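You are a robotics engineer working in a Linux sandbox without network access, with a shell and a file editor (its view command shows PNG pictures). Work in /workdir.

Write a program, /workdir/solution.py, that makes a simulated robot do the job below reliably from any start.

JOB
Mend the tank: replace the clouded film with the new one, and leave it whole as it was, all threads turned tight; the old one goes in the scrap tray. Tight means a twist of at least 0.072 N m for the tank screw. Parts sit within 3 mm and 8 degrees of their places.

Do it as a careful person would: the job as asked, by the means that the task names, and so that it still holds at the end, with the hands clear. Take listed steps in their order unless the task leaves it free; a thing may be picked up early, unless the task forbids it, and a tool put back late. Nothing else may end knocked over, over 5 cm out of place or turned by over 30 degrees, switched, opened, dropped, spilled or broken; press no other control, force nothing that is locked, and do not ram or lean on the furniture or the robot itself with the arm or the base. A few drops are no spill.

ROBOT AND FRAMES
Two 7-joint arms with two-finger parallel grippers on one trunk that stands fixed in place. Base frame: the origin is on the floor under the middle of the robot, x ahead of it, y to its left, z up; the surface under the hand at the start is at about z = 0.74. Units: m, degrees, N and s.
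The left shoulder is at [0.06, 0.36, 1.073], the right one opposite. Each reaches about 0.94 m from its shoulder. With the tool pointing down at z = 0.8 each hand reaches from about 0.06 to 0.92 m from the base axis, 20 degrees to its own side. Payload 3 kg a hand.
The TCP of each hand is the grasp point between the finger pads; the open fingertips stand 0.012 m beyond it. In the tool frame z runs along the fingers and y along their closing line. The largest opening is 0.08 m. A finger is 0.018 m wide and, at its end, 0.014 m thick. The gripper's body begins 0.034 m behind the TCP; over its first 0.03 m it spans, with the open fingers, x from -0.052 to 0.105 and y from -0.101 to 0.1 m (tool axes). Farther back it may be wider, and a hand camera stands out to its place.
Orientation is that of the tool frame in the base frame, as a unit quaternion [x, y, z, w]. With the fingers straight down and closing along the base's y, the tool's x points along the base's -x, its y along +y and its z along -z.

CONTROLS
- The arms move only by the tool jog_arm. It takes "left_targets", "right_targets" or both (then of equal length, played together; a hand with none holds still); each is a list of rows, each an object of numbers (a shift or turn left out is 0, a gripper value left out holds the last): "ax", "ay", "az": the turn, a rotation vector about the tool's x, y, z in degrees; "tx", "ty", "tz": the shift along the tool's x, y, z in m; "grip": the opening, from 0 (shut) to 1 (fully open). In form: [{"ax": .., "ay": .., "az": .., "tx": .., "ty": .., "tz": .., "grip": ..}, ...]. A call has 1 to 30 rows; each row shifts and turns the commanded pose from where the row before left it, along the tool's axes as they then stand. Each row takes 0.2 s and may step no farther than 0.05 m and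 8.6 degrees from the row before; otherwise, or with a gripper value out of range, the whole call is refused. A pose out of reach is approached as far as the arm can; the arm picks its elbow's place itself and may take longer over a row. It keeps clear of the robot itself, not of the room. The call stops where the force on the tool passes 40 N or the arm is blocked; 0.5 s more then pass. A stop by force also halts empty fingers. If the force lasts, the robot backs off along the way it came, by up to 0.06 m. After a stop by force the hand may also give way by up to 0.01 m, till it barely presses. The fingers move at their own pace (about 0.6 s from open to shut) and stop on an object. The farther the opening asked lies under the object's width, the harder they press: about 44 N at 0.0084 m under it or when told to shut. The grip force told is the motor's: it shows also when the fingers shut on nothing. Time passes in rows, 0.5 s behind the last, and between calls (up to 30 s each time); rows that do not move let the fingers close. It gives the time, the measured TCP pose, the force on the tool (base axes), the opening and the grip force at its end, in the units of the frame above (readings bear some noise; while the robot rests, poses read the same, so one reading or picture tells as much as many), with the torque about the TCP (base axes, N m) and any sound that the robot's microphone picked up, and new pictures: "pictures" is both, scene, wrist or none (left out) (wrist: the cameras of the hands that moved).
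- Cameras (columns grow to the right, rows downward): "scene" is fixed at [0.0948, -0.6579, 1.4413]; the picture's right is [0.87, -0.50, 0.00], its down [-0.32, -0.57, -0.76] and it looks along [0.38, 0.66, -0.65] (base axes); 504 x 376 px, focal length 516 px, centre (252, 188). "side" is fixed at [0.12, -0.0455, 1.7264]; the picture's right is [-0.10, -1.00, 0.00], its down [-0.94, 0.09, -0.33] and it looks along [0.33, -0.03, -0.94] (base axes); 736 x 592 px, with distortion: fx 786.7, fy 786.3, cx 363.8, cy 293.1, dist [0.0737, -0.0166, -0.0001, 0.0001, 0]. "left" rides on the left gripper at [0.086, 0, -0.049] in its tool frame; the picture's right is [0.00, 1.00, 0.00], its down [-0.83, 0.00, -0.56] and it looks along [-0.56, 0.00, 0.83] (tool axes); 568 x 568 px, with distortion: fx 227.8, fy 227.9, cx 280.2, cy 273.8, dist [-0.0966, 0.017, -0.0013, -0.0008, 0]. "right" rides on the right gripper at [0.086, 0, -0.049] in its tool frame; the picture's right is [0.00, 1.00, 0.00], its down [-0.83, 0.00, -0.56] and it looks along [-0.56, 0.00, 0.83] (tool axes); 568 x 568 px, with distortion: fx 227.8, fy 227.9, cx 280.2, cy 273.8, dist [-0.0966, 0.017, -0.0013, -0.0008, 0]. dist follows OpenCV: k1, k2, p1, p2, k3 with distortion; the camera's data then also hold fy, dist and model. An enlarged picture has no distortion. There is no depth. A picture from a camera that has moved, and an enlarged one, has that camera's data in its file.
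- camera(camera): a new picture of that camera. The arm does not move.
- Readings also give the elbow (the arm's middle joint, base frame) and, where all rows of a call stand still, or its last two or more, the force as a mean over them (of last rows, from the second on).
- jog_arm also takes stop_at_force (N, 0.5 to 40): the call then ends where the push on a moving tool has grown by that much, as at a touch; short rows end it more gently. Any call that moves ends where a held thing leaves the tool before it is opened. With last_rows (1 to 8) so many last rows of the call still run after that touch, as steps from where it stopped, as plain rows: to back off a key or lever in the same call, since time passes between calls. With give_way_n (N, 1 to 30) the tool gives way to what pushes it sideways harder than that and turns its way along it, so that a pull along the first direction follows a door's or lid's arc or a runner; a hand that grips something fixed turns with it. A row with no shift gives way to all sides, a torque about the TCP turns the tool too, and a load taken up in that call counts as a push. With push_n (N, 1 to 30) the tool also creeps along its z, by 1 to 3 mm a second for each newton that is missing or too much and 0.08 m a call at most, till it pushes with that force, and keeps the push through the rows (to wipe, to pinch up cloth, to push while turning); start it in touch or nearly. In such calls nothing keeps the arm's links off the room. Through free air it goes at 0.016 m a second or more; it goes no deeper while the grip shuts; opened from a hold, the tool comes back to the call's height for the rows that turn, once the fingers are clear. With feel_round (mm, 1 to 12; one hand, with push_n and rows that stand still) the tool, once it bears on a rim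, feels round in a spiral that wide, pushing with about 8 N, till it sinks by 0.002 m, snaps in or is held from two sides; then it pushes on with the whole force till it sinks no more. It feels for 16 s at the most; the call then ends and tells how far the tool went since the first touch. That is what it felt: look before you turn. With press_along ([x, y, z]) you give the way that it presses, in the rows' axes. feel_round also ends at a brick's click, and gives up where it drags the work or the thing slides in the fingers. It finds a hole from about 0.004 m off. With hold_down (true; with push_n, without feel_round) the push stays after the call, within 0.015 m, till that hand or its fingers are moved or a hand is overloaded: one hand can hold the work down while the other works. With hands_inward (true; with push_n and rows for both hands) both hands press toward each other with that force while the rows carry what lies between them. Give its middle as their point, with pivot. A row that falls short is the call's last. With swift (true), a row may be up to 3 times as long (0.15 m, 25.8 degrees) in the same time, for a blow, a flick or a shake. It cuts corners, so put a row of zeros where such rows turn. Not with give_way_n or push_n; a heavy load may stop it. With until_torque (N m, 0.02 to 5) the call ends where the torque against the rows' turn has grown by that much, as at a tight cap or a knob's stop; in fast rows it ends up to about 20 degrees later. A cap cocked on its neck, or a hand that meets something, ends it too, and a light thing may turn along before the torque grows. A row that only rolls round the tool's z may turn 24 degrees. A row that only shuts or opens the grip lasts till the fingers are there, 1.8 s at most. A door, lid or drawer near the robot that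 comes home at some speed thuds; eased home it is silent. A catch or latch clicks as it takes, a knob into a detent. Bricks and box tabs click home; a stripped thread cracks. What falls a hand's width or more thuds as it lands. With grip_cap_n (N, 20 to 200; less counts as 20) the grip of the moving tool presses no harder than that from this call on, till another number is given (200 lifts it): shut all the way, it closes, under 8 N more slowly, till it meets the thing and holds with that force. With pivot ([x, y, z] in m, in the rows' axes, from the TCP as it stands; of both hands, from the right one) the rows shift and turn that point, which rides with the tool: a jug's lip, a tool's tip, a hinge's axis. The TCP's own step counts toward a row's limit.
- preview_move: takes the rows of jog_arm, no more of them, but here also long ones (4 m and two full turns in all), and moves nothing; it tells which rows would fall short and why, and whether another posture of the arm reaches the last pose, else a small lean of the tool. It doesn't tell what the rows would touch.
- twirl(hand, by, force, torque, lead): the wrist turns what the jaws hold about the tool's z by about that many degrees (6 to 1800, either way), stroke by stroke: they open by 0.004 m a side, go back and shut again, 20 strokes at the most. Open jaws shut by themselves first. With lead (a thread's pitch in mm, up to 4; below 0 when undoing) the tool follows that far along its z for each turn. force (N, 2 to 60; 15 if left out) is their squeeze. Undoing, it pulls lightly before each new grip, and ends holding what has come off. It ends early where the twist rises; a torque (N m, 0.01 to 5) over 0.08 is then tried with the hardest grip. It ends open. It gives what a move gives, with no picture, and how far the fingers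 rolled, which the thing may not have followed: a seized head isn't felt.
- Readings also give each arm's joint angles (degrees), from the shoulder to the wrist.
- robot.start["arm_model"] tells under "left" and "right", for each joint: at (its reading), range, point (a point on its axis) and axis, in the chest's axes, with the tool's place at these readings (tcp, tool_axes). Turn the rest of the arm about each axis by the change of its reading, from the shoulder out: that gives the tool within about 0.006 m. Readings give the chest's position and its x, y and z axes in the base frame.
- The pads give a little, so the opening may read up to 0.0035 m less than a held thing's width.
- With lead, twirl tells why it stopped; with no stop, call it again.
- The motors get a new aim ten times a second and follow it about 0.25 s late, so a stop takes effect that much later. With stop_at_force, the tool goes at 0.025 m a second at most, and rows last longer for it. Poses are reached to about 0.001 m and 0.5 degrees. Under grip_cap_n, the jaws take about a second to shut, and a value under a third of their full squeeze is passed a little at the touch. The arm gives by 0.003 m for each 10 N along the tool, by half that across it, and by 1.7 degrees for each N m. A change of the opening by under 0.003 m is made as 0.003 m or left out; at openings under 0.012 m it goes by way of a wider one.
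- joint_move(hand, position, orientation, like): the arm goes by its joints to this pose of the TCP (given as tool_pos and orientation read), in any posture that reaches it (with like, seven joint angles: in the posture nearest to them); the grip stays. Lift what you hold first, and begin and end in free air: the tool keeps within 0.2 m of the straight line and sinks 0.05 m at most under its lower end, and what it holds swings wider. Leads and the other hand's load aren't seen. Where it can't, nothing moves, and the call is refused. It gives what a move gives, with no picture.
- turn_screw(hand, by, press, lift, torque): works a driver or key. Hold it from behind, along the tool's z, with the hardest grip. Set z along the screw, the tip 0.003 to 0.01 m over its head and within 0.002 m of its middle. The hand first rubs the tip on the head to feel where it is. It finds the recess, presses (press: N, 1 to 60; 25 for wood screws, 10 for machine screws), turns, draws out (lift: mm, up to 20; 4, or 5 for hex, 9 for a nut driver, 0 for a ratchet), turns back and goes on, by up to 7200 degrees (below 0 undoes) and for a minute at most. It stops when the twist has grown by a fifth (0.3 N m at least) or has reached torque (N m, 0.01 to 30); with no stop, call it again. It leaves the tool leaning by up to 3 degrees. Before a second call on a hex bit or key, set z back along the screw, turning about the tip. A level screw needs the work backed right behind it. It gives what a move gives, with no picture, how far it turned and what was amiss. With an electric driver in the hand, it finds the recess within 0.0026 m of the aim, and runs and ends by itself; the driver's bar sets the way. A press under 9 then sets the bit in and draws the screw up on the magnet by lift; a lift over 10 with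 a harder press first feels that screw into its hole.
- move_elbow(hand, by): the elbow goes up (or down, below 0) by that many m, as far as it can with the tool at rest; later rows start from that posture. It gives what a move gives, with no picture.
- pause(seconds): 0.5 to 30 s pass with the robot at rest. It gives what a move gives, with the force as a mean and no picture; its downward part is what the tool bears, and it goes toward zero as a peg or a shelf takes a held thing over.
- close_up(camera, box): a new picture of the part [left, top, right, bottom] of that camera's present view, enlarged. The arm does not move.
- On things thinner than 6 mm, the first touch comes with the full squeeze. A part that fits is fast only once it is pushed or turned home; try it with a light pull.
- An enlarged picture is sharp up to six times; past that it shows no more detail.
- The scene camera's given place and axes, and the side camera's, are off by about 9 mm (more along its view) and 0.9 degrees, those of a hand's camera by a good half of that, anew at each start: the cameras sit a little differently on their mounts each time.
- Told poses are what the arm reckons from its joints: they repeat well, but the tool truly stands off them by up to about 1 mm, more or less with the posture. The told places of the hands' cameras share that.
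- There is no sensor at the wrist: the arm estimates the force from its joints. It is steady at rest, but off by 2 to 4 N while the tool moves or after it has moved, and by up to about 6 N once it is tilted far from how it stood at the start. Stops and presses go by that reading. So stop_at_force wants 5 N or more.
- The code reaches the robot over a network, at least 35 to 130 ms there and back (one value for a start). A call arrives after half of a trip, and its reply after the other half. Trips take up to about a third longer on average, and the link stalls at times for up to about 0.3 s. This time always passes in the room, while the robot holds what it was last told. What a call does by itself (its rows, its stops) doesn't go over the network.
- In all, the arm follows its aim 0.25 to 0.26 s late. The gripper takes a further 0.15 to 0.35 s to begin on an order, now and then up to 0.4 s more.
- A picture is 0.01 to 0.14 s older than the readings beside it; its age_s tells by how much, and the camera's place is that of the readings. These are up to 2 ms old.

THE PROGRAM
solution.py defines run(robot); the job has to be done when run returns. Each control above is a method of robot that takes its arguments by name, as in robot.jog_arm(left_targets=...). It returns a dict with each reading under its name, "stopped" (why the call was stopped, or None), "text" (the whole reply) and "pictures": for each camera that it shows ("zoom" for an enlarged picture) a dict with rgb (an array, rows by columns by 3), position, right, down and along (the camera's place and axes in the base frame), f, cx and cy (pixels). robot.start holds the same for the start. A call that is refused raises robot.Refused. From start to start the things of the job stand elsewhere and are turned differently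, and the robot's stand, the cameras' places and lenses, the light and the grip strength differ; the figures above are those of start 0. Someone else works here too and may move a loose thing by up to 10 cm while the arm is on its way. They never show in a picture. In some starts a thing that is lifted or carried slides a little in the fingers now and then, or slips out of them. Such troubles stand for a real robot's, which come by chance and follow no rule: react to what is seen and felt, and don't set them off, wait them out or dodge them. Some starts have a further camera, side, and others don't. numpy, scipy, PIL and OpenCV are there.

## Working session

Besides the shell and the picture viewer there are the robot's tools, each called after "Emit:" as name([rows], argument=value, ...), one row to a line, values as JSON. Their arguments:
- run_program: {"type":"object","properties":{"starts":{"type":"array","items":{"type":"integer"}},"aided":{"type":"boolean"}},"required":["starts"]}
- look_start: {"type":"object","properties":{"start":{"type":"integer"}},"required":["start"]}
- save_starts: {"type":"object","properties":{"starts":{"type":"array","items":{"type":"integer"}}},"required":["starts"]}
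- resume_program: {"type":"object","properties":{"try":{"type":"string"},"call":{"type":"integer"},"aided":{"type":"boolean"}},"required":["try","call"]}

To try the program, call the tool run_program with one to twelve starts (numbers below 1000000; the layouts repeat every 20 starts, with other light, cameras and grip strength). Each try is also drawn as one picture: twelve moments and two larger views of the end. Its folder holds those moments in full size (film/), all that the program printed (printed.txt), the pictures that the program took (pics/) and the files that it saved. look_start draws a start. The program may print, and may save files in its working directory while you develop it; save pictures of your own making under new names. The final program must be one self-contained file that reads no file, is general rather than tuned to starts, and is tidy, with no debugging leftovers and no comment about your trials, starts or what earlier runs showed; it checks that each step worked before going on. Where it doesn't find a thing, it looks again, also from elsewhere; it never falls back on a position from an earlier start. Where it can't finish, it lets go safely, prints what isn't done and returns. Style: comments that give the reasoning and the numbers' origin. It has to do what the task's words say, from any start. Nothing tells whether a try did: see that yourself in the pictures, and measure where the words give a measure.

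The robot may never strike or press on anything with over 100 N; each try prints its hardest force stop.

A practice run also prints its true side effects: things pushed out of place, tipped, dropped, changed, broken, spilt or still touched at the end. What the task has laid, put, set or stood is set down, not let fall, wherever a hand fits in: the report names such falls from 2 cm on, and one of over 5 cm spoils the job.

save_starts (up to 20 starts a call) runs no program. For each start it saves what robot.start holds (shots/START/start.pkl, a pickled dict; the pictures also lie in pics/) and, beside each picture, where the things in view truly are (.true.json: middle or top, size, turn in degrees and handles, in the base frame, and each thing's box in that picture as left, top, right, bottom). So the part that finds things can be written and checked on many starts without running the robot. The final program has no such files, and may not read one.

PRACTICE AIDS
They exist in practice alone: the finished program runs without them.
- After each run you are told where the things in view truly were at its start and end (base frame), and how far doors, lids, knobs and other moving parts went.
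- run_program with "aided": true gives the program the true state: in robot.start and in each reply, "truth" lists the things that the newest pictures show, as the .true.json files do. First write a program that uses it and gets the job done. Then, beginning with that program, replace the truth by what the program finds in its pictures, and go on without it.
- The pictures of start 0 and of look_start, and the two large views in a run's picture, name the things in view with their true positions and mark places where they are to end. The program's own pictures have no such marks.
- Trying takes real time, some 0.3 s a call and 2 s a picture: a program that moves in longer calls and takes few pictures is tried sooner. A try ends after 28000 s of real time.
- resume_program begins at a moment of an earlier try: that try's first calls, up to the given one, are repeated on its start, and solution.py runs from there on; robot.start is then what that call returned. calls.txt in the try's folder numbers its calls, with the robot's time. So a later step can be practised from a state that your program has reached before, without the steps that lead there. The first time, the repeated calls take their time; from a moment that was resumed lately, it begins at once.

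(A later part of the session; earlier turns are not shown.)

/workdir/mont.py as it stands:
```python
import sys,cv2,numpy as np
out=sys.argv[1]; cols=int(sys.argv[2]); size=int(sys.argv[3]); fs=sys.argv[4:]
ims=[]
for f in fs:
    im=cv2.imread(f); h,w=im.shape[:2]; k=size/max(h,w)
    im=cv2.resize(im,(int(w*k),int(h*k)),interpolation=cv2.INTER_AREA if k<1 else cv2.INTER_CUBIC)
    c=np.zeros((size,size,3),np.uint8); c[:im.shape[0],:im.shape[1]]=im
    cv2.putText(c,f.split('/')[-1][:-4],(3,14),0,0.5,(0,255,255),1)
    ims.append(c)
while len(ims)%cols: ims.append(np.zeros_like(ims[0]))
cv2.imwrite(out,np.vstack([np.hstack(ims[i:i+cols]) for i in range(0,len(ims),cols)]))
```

```bash
cd /workdir; ./S 026_start26 "undo the screws" "put the clouded" 200 | head -60; ./L 026_start26 120 132 330
```

```text
[42 69] STEP undo the screws
[57 130] RISE 0 3.00 (expected 3.10)
[76 204] RISE 1 3.20 (expected 3.10)
[94 275] RISE 2 2.90 (expected 3.10)
[114 351] RISE 3 2.90 (expected 3.10)
[118 370] STEP take the clamp ring off
[118 370] GRIPS [(-90, np.float64(0.02)), (90, np.float64(2.83))]
[128 380] HELD clamp ring [-1.16 0.16 -0.61 0.93 3.71 -0.48]
[128 380] PRINT the clamp ring does not come up freely; looking again
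[129 381] l 16 {stop_at_force: 7} at [483. -75.5 802.9] yaw -90 F [0.2 0. -2.6] open 17.4/36 J7 -33.4 {stopped: "stopped in row 3 (left hand): the force on the tool changed by as much as was asked; th
[133 384] GRIPS [(-90, np.float64(0.02)), (90, np.float64(2.84))]
[133 384] SITS [-0.58 0.03 -0.06 -0.16 -0.02 -0.11]
[167 460] HELD clamp ring [-0.53 0.22 -3.55 3.38 -0.52 -0.49]
[167 460] PRINT the clamp ring does not come up freely; looking again
[168 462] l 16 {stop_at_force: 7} at [480. -80.8 799.1] yaw -90 F [0.8 1.9 -1.7] open 17.4/36 J7 -35.0 {stopped: "stopped in row 6 (left hand): the force on the tool changed by as much as was asked; t
[172 465] GRIPS [(-90, np.float64(0.02)), (90, np.float64(2.66))]
[172 465] SITS [-4.87 3.62 0.23 -0.19 -0.05 -0.01]
[182 475] HELD clamp ring [-0.17 0.45 1.44 -2.96 0.11 -0.34]
[182 475] PRINT the clamp ring does not come up freely; looking again
[183 477] l 16 {stop_at_force: 7} at [480.3 -81. 793.3] yaw -90 F [-0.6 0.3 1.5] open 17.4/36 J7 -34.6 {stopped: "stopped in row 7 (left hand): the force on the tool changed by as much as was asked; t
[187 480] GRIPS [(-90, np.float64(0.02)), (90, np.float64(2.69))]
[187 480] SITS [-4.75 3.17 -0.05 -0.01 -0.1 -0.22]
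[199 495] HELD clamp ring [-1.21 -0.11 -6.39 6.35 1.06 -0.41]
[199 495] PRINT the clamp ring does not come up freely; looking again
[200 497] l 16 {stop_at_force: 7} at [575.1 -80.6 802.3] yaw 90 F [-0.4 -0.9 -2.2] open 17.4/36 J7 113.5 {stopped: "stopped in row 5 (left hand): the force on the tool changed by as much as was asked;
[205 502] GRIPS [(-90, np.float64(0.02)), (90, np.float64(2.56))]
[205 502] SITS [-2.83 1.74 4.45 -3.75 0.58 -0.45]
[215 511] HELD clamp ring [-0.21 0.18 -5.19 5.43 3.74 -0.18]
[215 511] PRINT the clamp ring does not come up freely; looking again
[216 514] l 19 {stop_at_force: 7} at [574.4 -79.2 803.5] yaw 90 F [0.1 0.7 -2.2] open 17.4/36 J7 111.9 {stopped: "stopped in row 7 (left hand): the force on the tool changed by as much as was asked; t
[220 517] GRIPS [(-90, np.float64(0.02)), (90, np.float64(2.56))]
[220 517] SITS [-3.21 1.81 3.25 -3.6 -0.01 -0.43]
[230 526] HELD clamp ring [-0.41 -0.16 0.11 0.36 0.73 -0.29]
[233 533] HELD clamp ring [-0.97 0.3 -0.07 -0.16 -0.06 -0.08]
[234 534] AIM clamp ring [0.18 0.27 19.97 -0.21 0.11 -0.32]
[237 538] LANDED clamp ring True [-0.37 -0.1 0.19 -0.21 -0.04 0.26]
[120 372] l 4 at [483.3 -75.5 817.7] yaw -90 err [0.1 0.81 0.16 -0.16 -0.03 0.22] F [-1.3 -0.8 1.3] M [0.04 -0.08 -0.01] open 30.0/0 J7 -33.3 
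[122 373] truth [(tanksc,[0.484,-0.126,0.784],-21.0,0),(tanksc,[0.577,-0.025,0.784],-16.0,0),(tanksc,[0.578,-0.125,0.784],-150.0,0)]
[122 373] fit clamp_ring share 0.94 pose [530. -75.88 786.51] head 89.99 tilt 0.25 moved [0.32 0.24 0.16 0.13 0.25 -0.11] paint v 79 pic 80 blue 0.48
[123 374] l 1 at [483.3 -75.7 807.] yaw -90 err [0.3 0.18 -0.01 0.16 -0.32 0.33] F [-1.3 -0.8 0.7] M [0.01 -0.07 -0.03] open 30.0/0 J7 -32.9 
[124 376] l 4 {stop_at_force: 8} at [482.9 -75.1 792.9] yaw -90 err [-0.1 0.78 -0.11 0.08 0.24 0.33] F [0.3 -0.9 0.2] M [0.08 0. 0.] open 30.0/0 J7 -33.0 
[125 377] l 1 at [482.8 -75.1 792.9] yaw -90 err [-0.2 0.78 -0.11 0.08 0.24 0.33] F [-0.1 -0.6 0.3] M [-0.02 -0.04 -0.01] open 17.4/36 J7 -33.0 
[126 378] l 4 {stop_at_force: 15} at [483.1 -75.7 808.3] yaw -90 err [0.1 0.18 0.13 0.08 0.24 0.33] F [-0.8 0.9 -1.7] M [-0.09 -0.02 -0.1] open 17.4/36 J7 -33.5 
[128 380] truth [(bluecl,[0.53,-0.076,0.796],-90.0,4),(tanksc,[0.483,-0.026,0.792],138.0,4),(tanksc,[0.484,-0.126,0.798],-21.0,4),(tanksc,[0.578,-0.026,0.79],-23.0,4),(tanksc,[0.578,-0.126,0.796],-150.0,4),(resint,[0.53,-0.076,0.769],-90.0,0)]
[128 380] fit clamp_ring share 0.97 pose [529.79 -76.58 800.25] head 89.90 tilt 3.87 moved [-1.16 0.28 -1.35 1.1 3.71 -0.48] paint v 81 pic 79 blue 0.47
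[128 380] HELD clamp ring [-1.16 0.16 -0.61 0.93 3.71 -0.48]
[128 380] PRINT the clamp ring does not come up freely; looking again
[129 381] l 16 {stop_at_force: 7} at [483. -75.5 802.9] yaw -90 err [0. 0.38 41.9 0.16 0.32 0.33] F [0.2 0. -2.6] M [-0.02 0.15 -0.06] open 17.4/36 J7 -33.4 {stopped: "stopped in row 3 (left hand): the force on the tool changed by as much as was asked; the commanded pose now lies on the rows line, as far along as the tool got", 
[130 382] l 1 at [483. -75.7 803.4] yaw -90 err [0. -0.2 0.5 0. 0. 0.] F [-0.4 -0.1 0.1] M [0.03 -0.02 -0.09] open 30.3/0 J7 -33.4 
[131 383] l 1 at [482.9 -75.7 843.7] yaw -90 err [-0.1 -0.2 0.8 -0. 0. 0.] F [-1. 0.5 0.3] M [-0.03 -0.08 -0.04] open 30.3/0 J7 -34.6 
```

```bash
cd /workdir; ./L 023_start26 168 186 330; echo; ./L 023_start30 172 180 330; echo; ./L 023_start24 158 168 300
```

```text
[168 442] truth [(tanksc,[0.483,-0.027,0.784],-70.0,0),(tanksc,[0.483,-0.127,0.784],91.0,0),(tanksc,[0.577,-0.027,0.784],-31.0,0),(tanksc,[0.577,-0.127,0.784],-32.0,0),(resint,[0.53,-0.077,0.769],-90.0,0)]
[168 442] fit clamp_ring share 0.95 pose [529.03 -78.05 786.84] head 89.61 tilt 0.33 moved [-0.61 0.2 0.37 -0.31 0.1 -0.] paint v 75 pic 77 blue 0.47
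[169 442] l 1 at [481.5 -77.9 807.1] yaw -90 err [-0.54 -0.17 -0.24 0. 0.16 0.23] F [0.9 -0.7 0.2] M [0.11 0.09 -0.14] open 30.0/0 J7 -35.1 
[170 444] l 4 {stop_at_force: 8} at [481.8 -77.2 793.7] yaw -90 err [-0.24 0.53 0.36 0. 0.16 0.23] F [-0.5 0.9 -0.8] M [-0.12 0.01 0.05] open 30.0/0 J7 -35.7 
[171 445] l 1 at [481.9 -77.2 793.8] yaw -90 err [-0.14 0.53 0.46 0. 0.16 0.23] F [0.3 0.8 -0.3] M [0.03 0.1 0.04] open 17.4/36 J7 -35.7 
[172 447] l 4 at [482. -77.2 805.] yaw -90 err [-0.04 0.53 -2.96 0.08 0.4 0.39] F [3.1 -0.4 -9.1] M [-0.04 0.07 0.09] open 17.4/36 J7 -35.8 
[174 448] truth [(film,[0.541,0.151,0.763],78.0,5),(bluecl,[0.528,-0.077,0.79],-90.0,6),(tanksc,[0.482,-0.027,0.793],-70.0,6),(tanksc,[0.482,-0.127,0.793],91.0,6),(tanksc,[0.576,-0.027,0.784],-31.0,0),(tanksc,[0.576,-0.127,0.784],-32.0,0),(resint,[0.529,-0.077,0.769],-90.0,0)]
[174 448] fit clamp_ring share 0.63 pose [528.83 -78.11 800.26] head 89.54 tilt 1.35 moved [-0.92 0.14 2.09 -1.75 0.11 -0.45] paint v 87 pic 84 blue 0.27
[176 449] truth [(bluecl,[0.529,-0.077,0.79],-90.0,6)]
[176 449] fit clamp_ring share 0.95 pose [528.82 -77.96 794.42] head 89.59 tilt 5.97 moved [-0.38 0.08 -6.35 5.56 -0.08 -0.08] paint v 82 pic 83 blue 0.45
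[176 449] HELD clamp ring [-0.38 0.18 -6.35 5.56 -0.08 -0.08]
[176 449] TRIAL 1 held back

[172 450] l 1 at [481.9 125.8 807.4] yaw -90 err [-0.07 0.37 0.61 -0.16 0. 0.13] F [1.9 -1.1 2.6] M [0.11 0.04 0.08] open 30.0/0 J7 -76.5 
[173 451] l 4 {stop_at_force: 8} at [482. 125.4 793.8] yaw -90 err [0.03 -0.03 1.01 -0.08 -0.08 0.13] F [2.1 -0.6 2.] M [-0.02 0.14 0.05] open 30.0/0 J7 -77.9 
[174 453] l 1 at [481.9 125.6 793.5] yaw -90 err [-0.07 0.17 0.71 -0.08 -0.24 0.05] F [2.2 -0.3 2.5] M [-0.02 0.23 0.04] open 17.5/20 J7 -77.9 
[175 454] l 4 at [482.8 125.8 804.4] yaw -90 err [0.83 0.37 -3.5 0.08 0.08 0.29] F [6.5 -1.5 -9.3] M [0.14 0.17 -0.16] open 17.7/20 J7 -76.1 
[177 455] truth [(film,[0.512,0.386,0.766],-170.0,0),(bluecl,[0.529,0.125,0.79],-90.0,7),(tanksc,[0.483,0.174,0.794],-47.0,7),(tanksc,[0.482,0.074,0.794],-53.0,7),(tanksc,[0.576,0.175,0.784],-96.0,0),(tanksc,[0.576,0.075,0.784],-85.0,0),(clouded,[0.529,0.125,0.783],-90.0,0),(resint,[0.529,0.125,0.769],-90.0,0)]
[177 455] fit clamp_ring share 0.78 pose [529. 124.28 795.38] head 89.57 tilt 5.58 moved [-1.4 0.78 -2.45 5.46 0.67 -0.3] paint v 101 pic 98 blue 0.36
[177 455] HELD clamp ring [-0.72 0.09 -6.12 5.54 0.44 -0.12]
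[177 455] TRIAL 1 held back

[158 402] l 4 {stop_at_force: 8} at [531.9 -22.3 793.1] yaw -90 err [-0.36 -0.02 0.48 0. 0.16 -0.08] F [0.3 0.7 0.7] M [-0.17 -0.02 0.09] open 29.8/0 J7 -43.3 
[159 403] l 1 at [532. -22.2 793.1] yaw -90 err [-0.26 0.08 0.48 0. 0. -0.08] F [0.1 1.7 1.9] M [-0.24 0. 0.11] open 17.3/42 J7 -43.3 
[160 405] l 4 at [532.5 -22.1 806.7] yaw -90 err [0.24 0.18 -1.09 -0.16 0.49 0.08] F [0.7 1.6 -2.8] M [-0.02 -0.1 0.05] open 17.3/42 J7 -44.1 
[162 406] truth [(bluecl,[0.579,-0.023,0.794],-90.0,4),(tanksc,[0.528,0.024,0.801],148.0,4),(tanksc,[0.532,-0.073,0.796],-153.0,4),(tanksc,[0.626,0.027,0.788],-111.0,4),(tanksc,[0.61,-0.08,0.786],-50.0,180),(clouded,[0.579,-0.023,0.783],-90.0,0),(resint,[0.58,-0.023,0.769],-90.0,0)]
[162 406] fit clamp_ring share 0.95 pose [578.97 -22.1 797.54] head 89.74 tilt 3.64 moved [0.15 0.46 -2.26 2.7 1.61 -0.15] paint v 106 pic 103 blue 0.40
[162 406] HELD clamp ring [0.31 -0.01 -2.96 2.94 1.85 -0.16]
[162 406] TRIAL 1 held back
```

```bash
cd /workdir; ./L 026_start26 160 200 300 | grep -v " fit " | cut -c1-290
```

```text
[161 454] truth [(film,[0.539,0.148,0.763],78.0,5),(bluecl,[0.527,-0.08,0.782],-89.0,0),(tanksc,[0.479,-0.03,0.789],-71.0,81),(tanksc,[0.481,-0.13,0.784],30.0,0),(tanksc,[0.574,-0.029,0.784],22.0,0),(tanksc,[0.575,-0.129,0.784],147.0,0),(clouded,[0.528,-0.08,0.783],-89.0,0),(resint,[0.528,
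[162 455] l 1 at [479.9 -81.1 806.2] yaw -90 err [-0.25 0.14 -0.77 0.08 0.08 -0.27] F [0.4 -0.3 0.1] M [0.03 0.01 -0.03] open 30.0/0 J7 -35.4 
[163 456] l 4 {stop_at_force: 8} at [479.8 -81.4 793.2] yaw -90 err [-0.35 -0.16 0.23 0.08 0.08 -0.27] F [0. -0.7 0.2] M [0.13 -0.01 -0.09] open 30.0/0 J7 -35.1 
[164 458] l 1 at [479.8 -81.3 793.2] yaw -89 err [-0.35 -0.06 0.23 0.16 0. 0.22] F [0.6 0.1 0.3] M [0.01 0.18 -0.08] open 17.4/36 J7 -34.7 
[165 459] l 4 {stop_at_force: 15} at [480.9 -80.3 804.2] yaw -90 err [0.75 0.94 -3.32 -0. 0.32 -0.02] F [3.3 2.1 -4.2] M [-0.15 0.18 0.] open 17.4/35 J7 -35.4 
[167 460] truth [(bluecl,[0.528,-0.08,0.791],-90.0,4),(tanksc,[0.481,-0.03,0.802],-72.0,77),(tanksc,[0.481,-0.129,0.793],30.0,4),(tanksc,[0.575,-0.029,0.787],22.0,2),(tanksc,[0.575,-0.129,0.787],147.0,2),(clouded,[0.528,-0.08,0.788],-90.0,2),(resint,[0.528,-0.079,0.774],-90.0,2)]
[167 460] HELD clamp ring [-0.53 0.22 -3.55 3.38 -0.52 -0.49]
[167 460] PRINT the clamp ring does not come up freely; looking again
[168 462] l 16 {stop_at_force: 7} at [480. -80.8 799.1] yaw -90 err [-0.15 0.44 38.1 -0. 0.16 0.06] F [0.8 1.9 -1.7] M [-0.07 0.15 -0.03] open 17.4/36 J7 -35.0 {stopped: "stopped in row 6 (left hand): the force on the tool changed by as much as was asked; the commanded pose now lies on the
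[169 463] l 1 at [480.1 -80.9 800.1] yaw -90 err [0.1 -0.1 1. 0. 0. 0.] F [-0.2 0.9 0.1] M [-0.02 0.08 -0.09] open 30.3/0 J7 -35.0 
[170 464] l 1 at [479.9 -81.1 840.4] yaw -90 err [-0.1 -0.3 1.3 0. -0.16 0.] F [0.1 -0.2 -0.6] M [0.02 0.06 -0.14] open 30.3/0 J7 -35.8 
[172 465] truth [(bluecl,[0.527,-0.08,0.782],-90.0,0),(tanksc,[0.482,-0.024,0.789],-52.0,79),(tanksc,[0.481,-0.13,0.784],30.0,0),(tanksc,[0.574,-0.029,0.784],22.0,0),(tanksc,[0.575,-0.129,0.784],147.0,0),(clouded,[0.528,-0.08,0.783],-90.0,0),(resint,[0.527,-0.079,0.769],-90.0,0)]
[172 465] GRIPS [(-90, np.float64(0.02)), (90, np.float64(2.66))]
[172 465] SITS [-4.87 3.62 0.23 -0.19 -0.05 -0.01]
[173 466] l 1 at [479.8 -81.2 840.] yaw -90 err [-0.17 -0.31 0.51 -0. 0.05 -0.] F [0.1 -0.2 -0.7] M [0.02 0.06 -0.14] open 30.3/0 J7 -35.8 
[174 467] l 3 at [479. -81.9 818.7] yaw -90 err [-0.6 -0.74 0.79 0.03 -0.37 -0.09] F [0.3 0.9 0.2] M [-0.16 0.07 -0.12] open 30.3/0 J7 -34.9 
[177 470] l 1 at [479.5 -80.9 806.7] yaw -90 err [-0.17 0.22 -0.27 0.08 0.08 -0.09] F [-0.6 -0.7 1.3] M [0.08 -0.06 -0.08] open 30.3/0 J7 -35.3 
[178 471] l 4 {stop_at_force: 8} at [479.9 -81.2 793.1] yaw -90 err [0.23 -0.08 0.13 0.08 0.08 -0.09] F [0.5 0.1 0.8] M [0.02 0.1 -0.11] open 30.3/0 J7 -35.0 
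[179 472] l 1 at [479.9 -81.2 793.2] yaw -90 err [0.23 -0.08 0.23 0.08 0.08 -0.09] F [-0.5 0.9 2.4] M [-0.01 0.18 -0.11] open 17.4/36 J7 -34.9 
[180 474] l 4 {stop_at_force: 15} at [480.2 -81. 805.8] yaw -90 err [0.53 0.12 -1.74 0.08 0.57 0.08] F [1. -1.7 -3.9] M [0.13 0.26 -0.04] open 17.4/36 J7 -35.6 
[182 475] truth [(bluecl,[0.527,-0.08,0.79],-90.0,5),(tanksc,[0.483,-0.024,0.801],-41.0,73),(tanksc,[0.481,-0.13,0.792],30.0,5),(tanksc,[0.574,-0.129,0.784],147.0,0),(clouded,[0.527,-0.08,0.783],-90.0,0)]
[182 475] HELD clamp ring [-0.17 0.45 1.44 -2.96 0.11 -0.34]
[182 475] PRINT the clamp ring does not come up freely; looking again
[183 477] l 16 {stop_at_force: 7} at [480.3 -81. 793.3] yaw -90 err [0.63 0.12 32.3 0. -0.16 -0.01] F [-0.6 0.3 1.5] M [0.14 -0.16 -0.02] open 17.4/36 J7 -34.6 {stopped: "stopped in row 7 (left hand): the force on the tool changed by as much as was asked; the commanded pose now lies on the
[184 478] l 1 at [480.3 -81. 793.3] yaw -90 err [0. 0. 0. 0. 0. 0.] F [-0.5 -0.3 1.1] M [0.07 -0.05 -0.08] open 30.3/0 J7 -34.7 
[185 479] l 1 at [479.9 -80.9 833.4] yaw -90 err [-0.4 0.1 0.1 0. -0. 0.] F [0. -0.2 0.9] M [-0.01 0.04 -0.09] open 30.3/0 J7 -35.6 
[187 480] truth [(bluecl,[0.527,-0.08,0.782],-90.0,0),(tanksc,[0.483,-0.024,0.789],-50.0,78),(tanksc,[0.481,-0.13,0.784],40.0,0),(tanksc,[0.575,-0.129,0.784],147.0,0),(clouded,[0.528,-0.08,0.783],-90.0,0),(resint,[0.528,-0.08,0.769],-90.0,0)]
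[187 480] GRIPS [(-90, np.float64(0.02)), (90, np.float64(2.69))]
[187 480] SITS [-4.75 3.17 -0.05 -0.01 -0.1 -0.22]
[188 481] l 1 at [479.6 -81. 833.4] yaw -90 err [-0.58 -0.03 0.07 0. -0. 0.] F [0.1 -0.6 1.2] M [0.04 0.08 -0.11] open 30.3/0 J7 -35.6 
[189 487] l 25 at [574. -81.1 818.6] yaw 90 err [-0.08 -0.03 0.8 -0.02 0.25 0.12] F [-1.4 0.1 -0.7] M [-0.03 -0.07 -0.12] open 30.3/0 J7 115.6 
[192 489] l 1 at [574.2 -79.7 806.6] yaw 90 err [-0.29 0.67 -0.37 0.08 0.24 -0.1] F [-0.2 0.8 -1.1] M [-0.07 -0.02 -0.08] open 30.3/0 J7 115.2 
[193 490] l 4 {stop_at_force: 8} at [573.6 -81.1 792.6] yaw 90 err [-0.89 -0.73 -0.37 -0.08 -0.24 -0.02] F [-0.7 1.2 -0.1] M [-0.18 -0.05 -0.12] open 30.3/0 J7 113.1 
[194 492] l 1 at [573.5 -81.2 792.7] yaw 90 err [-0.99 -0.83 -0.27 -0.24 -0.24 0.06] F [-1. 1.2 0.2] M [-0.24 -0.15 -0.08] open 17.4/36 J7 113.1 
[195 493] l 4 {stop_at_force: 15} at [574. -80.5 806.3] yaw 90 err [-0.49 -0.13 -2.28 -0.08 -0.57 -0.1] F [0.9 1.1 -7.2] M [-0.08 -0.08 -0.15] open 17.4/36 J7 113.5 
[197 494] truth [(bluecl,[0.528,-0.08,0.791],-90.0,7),(tanksc,[0.484,-0.023,0.794],-68.0,85),(tanksc,[0.481,-0.129,0.784],40.0,7),(tanksc,[0.574,-0.029,0.795],22.0,7),(tanksc,[0.574,-0.129,0.795],146.0,7),(clouded,[0.528,-0.08,0.789],-90.0,7),(resint,[0.529,-0.079,0.775],-90.0,7)]
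[199 495] truth [(bluecl,[0.528,-0.08,0.792],-90.0,7),(tanksc,[0.484,-0.023,0.796],-69.0,84),(tanksc,[0.481,-0.129,0.784],40.0,6),(tanksc,[0.574,-0.029,0.797],22.0,7),(tanksc,[0.574,-0.129,0.795],146.0,6),(clouded,[0.528,-0.08,0.789],-90.0,6),(resint,[0.529,-0.079,0.775],-90.0,6)]
[199 495] HELD clamp ring [-1.21 -0.11 -6.39 6.35 1.06 -0.41]
[199 495] PRINT the clamp ring does not come up freely; looking again
[200 497] l 16 {stop_at_force: 7} at [575.1 -80.6 802.3] yaw 90 err [0.61 -0.23 41.3 0.08 0.08 -0.1] F [-0.4 -0.9 -2.2] M [-0.01 -0.11 -0.05] open 17.4/36 J7 113.5 {stopped: "stopped in row 5 (left hand): the force on the tool changed by as much as was asked; the commanded pose now lies on
```

```bash
cd /workdir; ./S 026_start24 "fit the new film" "" 170 | grep -v "SCREW\|TAP" | head -70
```

```text
[169 420] STEP fit the new film
[174 425] GRIPS [(-33, np.float64(0.05)), (-33, np.float64(0.05)), (-213, np.float64(0.8)), (-213, np.float64(0.8))]
[188 447] HELD new film [-0.25 0.01 -0.23 -0.64 -0.43 -0.15]
[192 454] HELD new film [0.9 0.68 0.37 0.16 0.03 0.04]
[193 455] AIM new film [-0.64 1.56 17.2 0.2 0.17 -0.55]
[196 458] LANDED new film True [-0.37 0.67 0.19 0.05 0.44 -0.04]
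[200 462] SITS [-0.31 0.76 -0.62 0.31 0.11 0.1]
[200 462] STEP take the screws out of the ring
[313 593] STEP put the clamp ring back
[313 593] GRIPS [(-90, np.float64(0.02)), (90, np.float64(1.0))]
[326 609] HELD clamp ring [0.28 0.24 0.36 0.12 -0.19 -0.21]
[329 612] HELD clamp ring [-0.08 0.09 -0.18 -0.22 -0.06 -0.05]
[330 613] AIM clamp ring [-0.14 -0.39 14.47 -0.09 -0.09 -0.02]
[333 616] LANDED clamp ring True [-0.19 -0.23 0.18 -0.2 -0. 0.22]
[337 619] SITS [-0.08 -0.23 0.2 -0.15 0.08 0.25]
[337 619] STEP put the screws back
[359 647] RISE 0 6.90 (expected 5.40)
[365 653] l 4 {stop_at_force: 8} at [532.1 29.5 807.] yaw -80 F [1.3 0.8 1.7] open 14.9/0 J7 -21.3 {stopped: "stopped in row 4 (left hand): the force on the tool changed 
[365 653] PRINT the fingers missed a screw; trying again
[377 665] PRINT the fingers missed a screw; trying again
[389 678] PRINT the fingers missed a screw; trying again
[401 692] PRINT the fingers missed a screw; trying again
[413 705] PRINT the fingers missed a screw; trying again
[425 719] PRINT the fingers missed a screw; trying again
[450 752] RISE 1 3.20 (expected 5.40)
[473 780] RISE 2 3.80 (expected 5.40)
[503 818] RISE 3 9.90 (expected 5.40)
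[522 839] RISE 3 9.80 (expected 5.40)
[541 860] RISE 3 9.80 (expected 5.40)
[561 883] RISE 3 9.60 (expected 5.40)
[581 905] RISE 3 9.70 (expected 5.40)
[601 926] RISE 3 9.60 (expected 5.40)
[609 934] PRINT Stopped: the fingers missed a screw. Not done: put the screws back, drive the screws in, tighten the screws.
[610 936] l 21 {stop_at_force: 7} at [532. -71.1 809.5] yaw -80 F [0.9 1.5 0.3] open 7.2/42 J7 -12.8 {stopped: "stopped in row 6 (left hand): the force on the tool change
```

```bash
cd /workdir; ./L 026_start24 333 366 330 | grep -v "fit \|{step" | cut -c1-300; ls runs/026_start24/fit_3[3-6]*
```

```text
[333 616] truth [(bluecl,[0.579,-0.021,0.782],-90.0,0),(resint,[0.579,-0.021,0.769],-90.0,0)]
[333 616] LANDED clamp ring True [-0.19 -0.23 0.18 -0.2 -0. 0.22]
[334 618] l 1 at [532.2 -21. 791.5] yaw -90 err [0.37 -0.14 -0.31 0.01 -0.01 0.14] F [0.7 0.2 -0.2] M [-0.11 0.01 0.03] open 30.2/0 J7 -28.1 
[335 618] l 1 at [531.8 -20.9 816.7] yaw -90 err [-0.03 -0.04 -0.11 0.09 -0.09 0.14] F [-0.3 0. -2.5] M [-0.06 -0.1 -0.02] open 30.2/0 J7 -28.6 
[337 619] SITS [-0.08 -0.23 0.2 -0.15 0.08 0.25]
[337 619] STEP put the screws back
[338 621] l 4 at [532.3 29.6 827.9] yaw -80 err [0.84 0.3 -0.02 -0.03 0.32 0.14] F [0.4 -0.1 -1.9] M [-0.08 -0.07 0.] open 30.2/0 J7 -24.2 
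[341 625] l 9 at [393.7 244.1 800.7] yaw -80 err [-0.04 -0.05 -0.39 -0.32 -0.03 -0.02] F [1.1 0.5 0.] M [0.05 -0.02 0.03] open 30.2/0 J7 -38.6 
[344 627] l 1 at [393.7 244. 800.7] yaw -80 err [-0.03 -0.13 -0.28 -0.14 -0.09 -0.02] F [1. 0.7 0.2] M [0.04 -0.03 0.02] open 15.4/0 J7 -38.6 
[345 628] l 1 at [393.7 244.1 786.6] yaw -80 err [-0.04 -0.27 0.11 -0.24 -0.1 -0.02] F [0.4 -0.3 0.5] M [0.07 -0.03 0.09] open 15.4/0 J7 -32.1 
[346 630] l 4 {stop_at_force: 8} at [393.7 244.3 774.2] yaw -80 err [-0.04 -0.07 -0.29 -0.24 -0.1 -0.02] F [0.6 0. -0.6] M [-0.02 0.02 -0.03] open 15.4/0 J7 -27.6 
[347 631] l 1 at [393.6 244.4 774.3] yaw -80 err [-0.14 0.03 -0.19 -0.24 -0.1 -0.02] F [0.6 0.1 -0.3] M [0.01 0. -0.01] open 7.7/42 J7 -27.6 
[348 632] l 4 at [393.5 244.3 789.1] yaw -80 err [-0.24 -0.07 -0.39 -0.25 0.06 -0.02] F [0.6 0.7 -1.8] M [-0.11 0.05 0.05] open 7.7/42 J7 -33.2 
[349 636] l 14 at [531. 28.8 815.1] yaw -80 err [-0.34 -0.66 -1.05 0. 0. -0.02] F [0.4 0.2 -0.3] M [0.02 -0.04 0.08] open 7.7/42 J7 -22.0 
[351 636] truth [(tanksc,[0.531,0.029,0.799],-151.0,3)]
[351 636] SCREW score 0.57 head [530.36 29.83 807.37] axis [0.05 -0.01 -1.] held [0.16 -0.11 8.53 -2.99 -0.89 -0.02]
[352 638] l 4 at [531.5 29.2 808.2] yaw -80 err [-0.43 -0.06 -0.46 0.11 -0.05 0.09] F [0.8 0.3 -0.7] M [0.01 0.01 -0.05] open 7.7/42 J7 -24.2 
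[352 638] TAP (0, 0, 0) depth 3.0 short -0.46
[354 640] truth [(tanksc,[0.531,0.029,0.793],-151.0,1)]
[354 640] SCREW score 0.51 head [531.11 27.68 798.87] axis [-0.01 -0.06 -1.] held [-1.96 -0.14 9.92 -1.66 -4.17 -0.06]
[355 641] l 4 at [531.6 29.4 801.6] yaw -80 err [-0.33 0.14 -0.46 0.11 -0.05 0.09] F [0.2 0. -0.4] M [0.01 -0.15 0.05] open 7.7/42 J7 -23.9 
[355 641] TAP (0, 0, 0) depth 9.6 short -0.46
[356 643] l 1 at [531.6 29.4 801.6] yaw -80 err [-0.33 0.14 -0.46 0.11 -0.05 0.09] F [0.5 0.2 -0.9] M [0.05 -0.09 0.07] open 14.6/0 J7 -23.9 
[357 644] l 1 at [531.6 29.9 821.4] yaw -80 err [-0.33 0.64 -0.66 0.11 -0.05 0.09] F [0.2 0.9 -1.5] M [-0.14 -0.12 0.] open 14.6/0 J7 -25.0 
[358 646] l 7 at [531.6 28.5 809.] yaw -80 err [0.26 -0.96 4.25 0. 0. 0.14] F [-0.4 1. 9.3] M [0.03 0.02 0.09] open 0.0/32 J7 -21.8 
[359 647] l 2 at [530.8 29.5 813.3] yaw -80 err [-0.54 0.04 0.05 -0.01 0.16 -0.02] F [1.3 0.3 -0.9] M [0.01 0.1 0.03] open 14.9/0 J7 -22.1 
[359 647] RISE 0 6.90 (expected 5.40)
[360 648] l 3 at [530.7 29.6 827.6] yaw -80 err [-0.6 0.1 -0.25 -0.01 0.16 -0.02] F [0.7 -0.5 -1.6] M [0.05 -0.11 -0.09] open 14.9/0 J7 -22.4 
[362 649] truth [(tanksc,[0.531,0.028,0.787],-55.0,16),(tanksc,[0.394,0.176,0.758],-109.0,0)]
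[363 650] l 1 at [530.8 29.5 827.6] yaw -80 err [-0.32 -0.03 -0.17 -0.01 0.11 -0.02] F [0.6 -0.5 -1.5] M [0.05 -0.12 -0.08] open 14.9/0 J7 -22.4 
[364 651] l 1 at [531.7 29.6 815.7] yaw -80 err [-0.03 -0.22 0.5 0. -0. -0.02] F [1.6 0.1 0.1] M [-0.05 0.01 0.] open 14.9/0 J7 -21.7 
[365 653] l 4 {stop_at_force: 8} at [532.1 29.5 807.] yaw -80 err [0.37 -0.32 3.8 -0.01 0.16 -0.02] F [1.3 0.8 1.7] M [-0.06 0.01 0.06] open 14.9/0 J7 -21.3 {stopped: "stopped in row 4 (left hand): the force on the tool changed by as much as was asked; the commanded pose now lies on the rows line, a
[365 653] PRINT the fingers missed a screw; trying again
[366 654] l 1 at [532.1 29.5 807.] yaw -80 err [0. 0. 0. 0. 0. 0.] F [1. 0.9 1.6] M [-0.06 0. 0.06] open 14.9/1 J7 -21.3 
runs/026_start24/fit_333_clamp_ring.jpg
runs/026_start24/fit_337_clamp_ring.jpg
runs/026_start24/fit_340_clamp_ring.jpg
runs/026_start24/fit_343_screw_strip.jpg
runs/026_start24/fit_351_screw.jpg
runs/026_start24/fit_354_screw.jpg
runs/026_start24/fit_362_clamp_ring.jpg
```

```bash
cd /workdir; ./L 026_start24 366 525 330 | grep -E "truth|RISE|TAP|PRINT|SCREW|fit clamp" | sed -E 's/head \[[^]]*\] axis \[[^]]*\] //; s/paint.*//' | cut -c1-230 | awk 'NR<=8 || NR>24'
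```

```text
[370 657] truth [(tanksc,[0.531,0.028,0.787],-55.0,17)]
[370 657] fit clamp_ring share 0.94 pose [578.66 -20.12 786.38] head 89.85 tilt 0.21 moved [0.15 -0.03 0.29 -0.04 0.03 -0.03] 
[377 665] PRINT the fingers missed a screw; trying again
[382 671] fit clamp_ring share 0.94 pose [578.73 -19.97 786.34] head 89.87 tilt 0.14 moved [0.15 -0.07 -0.04 0.06 -0.04 0.01] 
[389 678] PRINT the fingers missed a screw; trying again
[394 684] fit clamp_ring share 0.96 pose [578.67 -20.29 786.31] head 89.85 tilt 0.14 moved [-0.31 0.06 -0.03 0. 0. -0.02] 
[401 692] PRINT the fingers missed a screw; trying again
[406 698] fit clamp_ring share 0.95 pose [578.54 -20.15 786.2] head 89.89 tilt 0.08 moved [0.14 0.14 -0.11 0.05 -0.02 0.05] 
[467 771] truth [(tanksc,[0.626,0.029,0.794],-109.0,1)]
[467 771] SCREW score 0.57 held [-0.05 -0.04 9. -2.19 -1.31 -0.03]
[468 773] TAP (0, 0, 0) depth 9.6 short 0.87
[473 780] RISE 2 3.80 (expected 5.40)
[476 783] truth [(film,[0.579,-0.022,0.786],90.0,4),(bluecl,[0.578,-0.022,0.786],-90.0,4),(tanksc,[0.661,0.111,0.752],-1.0,80),(tanksc,[0.626,0.029,0.784],-134.0,4),(tanksc,[0.626,-0.071,0.784],-101.0,4),(resint,[0.578,-0.022,0.77
[476 783] fit clamp_ring share 0.62 pose [578.55 -23.08 786.24] head 90.17 tilt 0.39 moved [-2.79 0.15 0.12 0.52 -0.11 0.32] 
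[481 790] fit clamp_ring share 0.95 pose [578.17 -21.4 788.91] head 90.22 tilt 3.51 moved [1.6 1.83 13.91 3.5 -0.23 0.23] 
[484 794] fit clamp_ring share 0.97 pose [578.3 -21.5 789.27] head 90.18 tilt 3.35 moved [-0.1 -0.1 0.37 -0.16 0.18 -0.05] 
[495 808] truth [(tanksc,[0.533,-0.072,0.806],-107.0,3)]
[495 808] SCREW score 0.59 held [-0.05 -0.09 8.68 -3.09 -0.87 -0.02]
[496 810] TAP (0, 0, 0) depth 3.0 short 0.48
[498 811] truth [(tanksc,[0.532,-0.072,0.8],-106.0,1)]
[498 811] SCREW score 0.55 held [-0.72 -0.09 9.06 -2.67 -2.96 -0.07]
[499 813] TAP (0, 0, 0) depth 9.6 short 0.88
[503 818] RISE 3 9.90 (expected 5.40)
[506 821] truth [(tanksc,[0.532,-0.072,0.79],-106.0,4)]
[506 821] fit clamp_ring share 0.97 pose [578.32 -21.46 789.2] head 90.20 tilt 3.40 moved [0.04 -0.02 -0.07 0.05 -0.04 0.03] 
[514 828] truth [(film,[0.579,-0.021,0.786],90.0,4),(tanksc,[0.531,-0.072,0.803],-107.0,4),(tanksc,[0.625,0.028,0.784],-135.0,4),(tanksc,[0.625,-0.072,0.784],-102.0,4),(resint,[0.577,-0.022,0.773],-90.0,4)]
[514 828] SCREW score 0.57 held [0.76 -0.07 11.82 3.85 -0.84 0.03]
[515 830] TAP (0, 0, 0) depth 3.0 short 0.32
[517 831] truth [(tanksc,[0.532,-0.072,0.799],-106.0,1)]
[517 831] SCREW score 0.56 held [-0.04 -0.07 12.38 3.71 -3.15 0.1]
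[518 833] TAP (0, 0, 0) depth 9.6 short 0.52
[522 839] RISE 3 9.80 (expected 5.40)
[525 842] truth [(bluecl,[0.579,-0.022,0.786],-90.0,4),(tanksc,[0.532,-0.072,0.79],-110.0,4),(tanksc,[0.626,-0.072,0.784],-102.0,4),(resint,[0.578,-0.022,0.773],-90.0,4)]
[525 842] fit clamp_ring share 0.97 pose [578.55 -21.37 789.22] head 90.08 tilt 3.42 moved [0.09 -0.24 0.04 0.02 0.02 -0.13] 
```

```bash
cd /workdir; ./L 026_start24 426 477 330 | grep -vE "SCREW|fit " | sed -E 's/head \[[^]]*\] axis \[[^]]*\] //; s/paint.*//; s/M \[[^]]*\] //; s/J7.*//' | cut -c1-260
```

```text
[426 720] l 1 at [393.7 244.5 774.2] yaw -80 err [0.09 0.16 -0.39 -0.34 0.13 -0.02] F [0.5 0. 0.3] open 14.9/0 
[427 721] l 1 at [394.3 244.6 814.4] yaw -80 err [0.69 0.26 -0.19 -0.5 0.12 -0.02] F [0.4 -0.5 -1.8] open 14.9/0 
[428 724] l 12 at [625.2 -69.8 828.1] yaw -80 err [-0.16 0.31 -0.45 0.09 -0.07 -0.02] F [0.7 0.2 -0.6] open 14.9/0 
[431 728] l 12 at [392.9 209.3 801.1] yaw -80 err [-0.69 -1.09 -0.24 0.01 -0.16 0.14] F [0.9 -0.4 -0.9] open 14.9/0 
[434 730] l 1 at [392.9 209. 801.3] yaw -80 err [-0.48 -1.06 0.04 0.01 -0.11 -0.06] F [0.9 -0.1 -0.7] open 14.9/0 
[435 731] l 1 at [393. 209.7 786.8] yaw -80 err [-0.55 -0.58 0.15 0.09 -0.07 -0.02] F [0.5 -0.7 0.2] open 14.9/0 
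[436 732] l 4 {stop_at_force: 8} at [392.9 209.8 774.7] yaw -80 err [-0.65 -0.48 0.05 0.01 -0.16 -0.02] F [1.1 -0.9 -0.2] open 14.9/0 
[437 733] l 1 at [392.9 209.8 774.7] yaw -80 err [-0.65 -0.48 0.05 0.01 -0.16 -0.02] F [1.2 -0.8 -0.4] open 7.4/41 
[438 735] l 4 at [393.2 210.2 789.6] yaw -80 err [-0.35 -0.08 -0.05 0.01 -0.16 -0.02] F [1.2 -0.3 -1.5] open 7.4/42 
[439 739] l 18 at [626. -70.8 816.9] yaw -80 err [0.17 -0.94 0.28 0.01 -0.16 -0.02] F [1.2 -0.1 -0.5] open 7.4/42 
[441 740] truth [(tanksc,[0.627,-0.071,0.801],-102.0,6)]
[442 742] l 4 at [627.2 -70.4 809.6] yaw -80 err [0.35 -0.43 0.57 -0.27 0.13 -0.04] F [0.8 0.6 -0.5] open 7.4/41 
[442 742] TAP (0, 0, 0) depth 3.0 short 0.57
[444 743] truth [(tanksc,[0.626,-0.071,0.793],-102.0,0)]
[445 745] l 4 at [626.6 -70.2 803.1] yaw -80 err [-0.25 -0.23 0.67 -0.27 0.13 -0.04] F [0.6 0.4 -0.7] open 7.4/42 
[445 745] TAP (0, 0, 0) depth 9.6 short 0.67
[446 746] l 1 at [626.6 -70.2 803.1] yaw -80 err [-0.25 -0.23 0.67 -0.27 0.13 -0.04] F [0.9 0.4 -0.7] open 15.6/0 
[447 747] l 1 at [626.9 -70. 822.2] yaw -80 err [0.05 -0.03 -0.23 -0.27 0.13 -0.04] F [-0.2 0.9 -1.1] open 15.6/0 
[448 750] l 7 at [626.1 -69.7 805.8] yaw -80 err [0.27 0.16 0.58 0.18 -0.15 -0.02] F [0.1 1.1 0.5] open 0.0/32 
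[449 750] l 1 at [626.3 -69.7 805.4] yaw -80 err [0.47 0.16 2.18 0.18 -0.15 -0.02] F [-0.6 2. 3.9] open 0.0/32 
[450 752] l 2 at [626. -69.6 814.] yaw -80 err [0.17 0.26 0.28 0.18 -0.15 -0.02] F [1. 0.6 -0.5] open 14.9/0 
[450 752] RISE 1 3.20 (expected 5.40)
[451 753] l 5 at [625.6 30.3 828.9] yaw -80 err [-0.53 0.08 0.79 0.18 -0.15 -0.02] F [0.2 0.6 -0.8] open 14.9/0 
[453 754] truth [(tanksc,[0.395,0.176,0.758],-109.0,0),(tanksc,[0.626,-0.071,0.784],-101.0,0)]
[454 757] l 9 at [392.7 175.5 801.3] yaw -80 err [-0.85 -0.8 -0.06 -0.18 0.15 -0.02] F [0.7 0.4 -1.] open 14.9/0 
[457 759] l 1 at [393. 175.4 801.3] yaw -80 err [-0.3 -0.66 -0.04 0.04 0.12 -0.02] F [0.4 0.6 -1.] open 14.9/0 
[458 760] l 1 at [394.7 175.4 787.1] yaw -80 err [0.8 -1.07 0.55 -0.01 0.16 -0.02] F [-0.1 1. -0.2] open 14.9/0 
[459 761] l 4 {stop_at_force: 8} at [394. 175.8 774.9] yaw -80 err [0.1 -0.67 0.35 -0.18 0.15 -0.02] F [0.9 0.1 -0.9] open 14.9/0 
[460 762] l 1 at [394. 175.9 774.9] yaw -80 err [0.1 -0.57 0.35 -0.18 0.15 -0.02] F [0.9 0. -0.8] open 7.7/42 
[461 764] l 4 at [393.8 175.9 789.8] yaw -80 err [-0.1 -0.57 0.25 -0.01 0.16 -0.02] F [-0.3 -0.3 -1.7] open 7.7/42 
[462 767] l 14 at [625.7 29.5 816.9] yaw -80 err [-0.14 -0.09 0.47 -0.18 0.15 -0.02] F [0.6 0.4 -1.5] open 7.7/42 
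[464 768] truth [(tanksc,[0.626,0.029,0.801],-109.0,2)]
[465 770] l 4 at [626.1 29.3 809.9] yaw -80 err [-0.14 -0.05 0.67 -0.03 0.13 -0.01] F [0.2 1.1 -1.1] open 7.7/42 
[465 770] TAP (0, 0, 0) depth 3.0 short 0.67
[467 771] truth [(tanksc,[0.626,0.029,0.794],-109.0,1)]
[468 773] l 4 at [626.5 29.6 803.5] yaw -80 err [0.26 0.25 0.87 -0.03 0.13 -0.01] F [0.4 0.4 -0.5] open 7.7/42 
[468 773] TAP (0, 0, 0) depth 9.6 short 0.87
[469 775] l 1 at [626.4 29.6 803.5] yaw -80 err [0.16 0.25 0.87 -0.03 0.13 -0.01] F [1. 0.2 -0.7] open 14.6/0 
[470 776] l 1 at [626.5 30.7 823.] yaw -80 err [0.26 1.35 0.37 -0.01 -0.03 -0.01] F [0.5 0.2 -1.5] open 14.6/0 
[471 778] l 7 at [626. 30.2 806.2] yaw -80 err [0.16 0.61 1.17 -0.1 0.24 -0.02] F [-0.1 -0.1 -0.1] open 0.0/33 
[472 779] l 1 at [626.1 30. 806.] yaw -80 err [0.26 0.41 2.97 -0.18 0.15 -0.02] F [-0.9 0.5 3.5] open 0.0/32 
[473 780] l 2 at [626. 29.5 814.3] yaw -80 err [0.16 -0.09 0.77 -0.18 0.15 -0.02] F [0.6 -0.7 -1.] open 14.9/0 
[473 780] RISE 2 3.80 (expected 5.40)
[474 782] l 6 at [531.2 -70.3 829.3] yaw -80 err [-0.29 -0.2 1.21 -0.09 0.07 0.07] F [1.1 1.5 -0.8] open 14.9/0 
[476 783] truth [(film,[0.579,-0.022,0.786],90.0,4),(bluecl,[0.578,-0.022,0.786],-90.0,4),(tanksc,[0.661,0.111,0.752],-1.0,80),(tanksc,[0.626,0.029,0.784],-134.0,4),(tanksc,[0.626,-0.071,0.784],-101.0,4),(resint,[0.578,-0.022,0.773],-90.0,4)]
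[477 787] l 16 at [579.1 -20. 970.7] yaw 0 err [0.39 0.29 0.7 -0.34 0.23 0.23] F [0.5 -0.8 -1.] open 14.9/0 
```

```bash
cd /workdir; ls runs/026_start24/fit_4[2-8]*; python mont.py v/a.png 3 500 runs/026_start24/fit_362* runs/026_start24/fit_430* runs/026_start24/fit_453* runs/026_start24/fit_464* runs/026_start24/fit_476* runs/026_start24/fit_481*
```

```text
runs/026_start24/fit_421_screw_strip.jpg
runs/026_start24/fit_430_clamp_ring.jpg
runs/026_start24/fit_433_screw_strip.jpg
runs/026_start24/fit_441_screw.jpg
runs/026_start24/fit_444_screw.jpg
runs/026_start24/fit_453_clamp_ring.jpg
runs/026_start24/fit_456_screw_strip.jpg
runs/026_start24/fit_464_screw.jpg
runs/026_start24/fit_467_screw.jpg
runs/026_start24/fit_476_clamp_ring.jpg
runs/026_start24/fit_481_clamp_ring.jpg
runs/026_start24/fit_484_clamp_ring.jpg
runs/026_start24/fit_487_screw_strip.jpg
```

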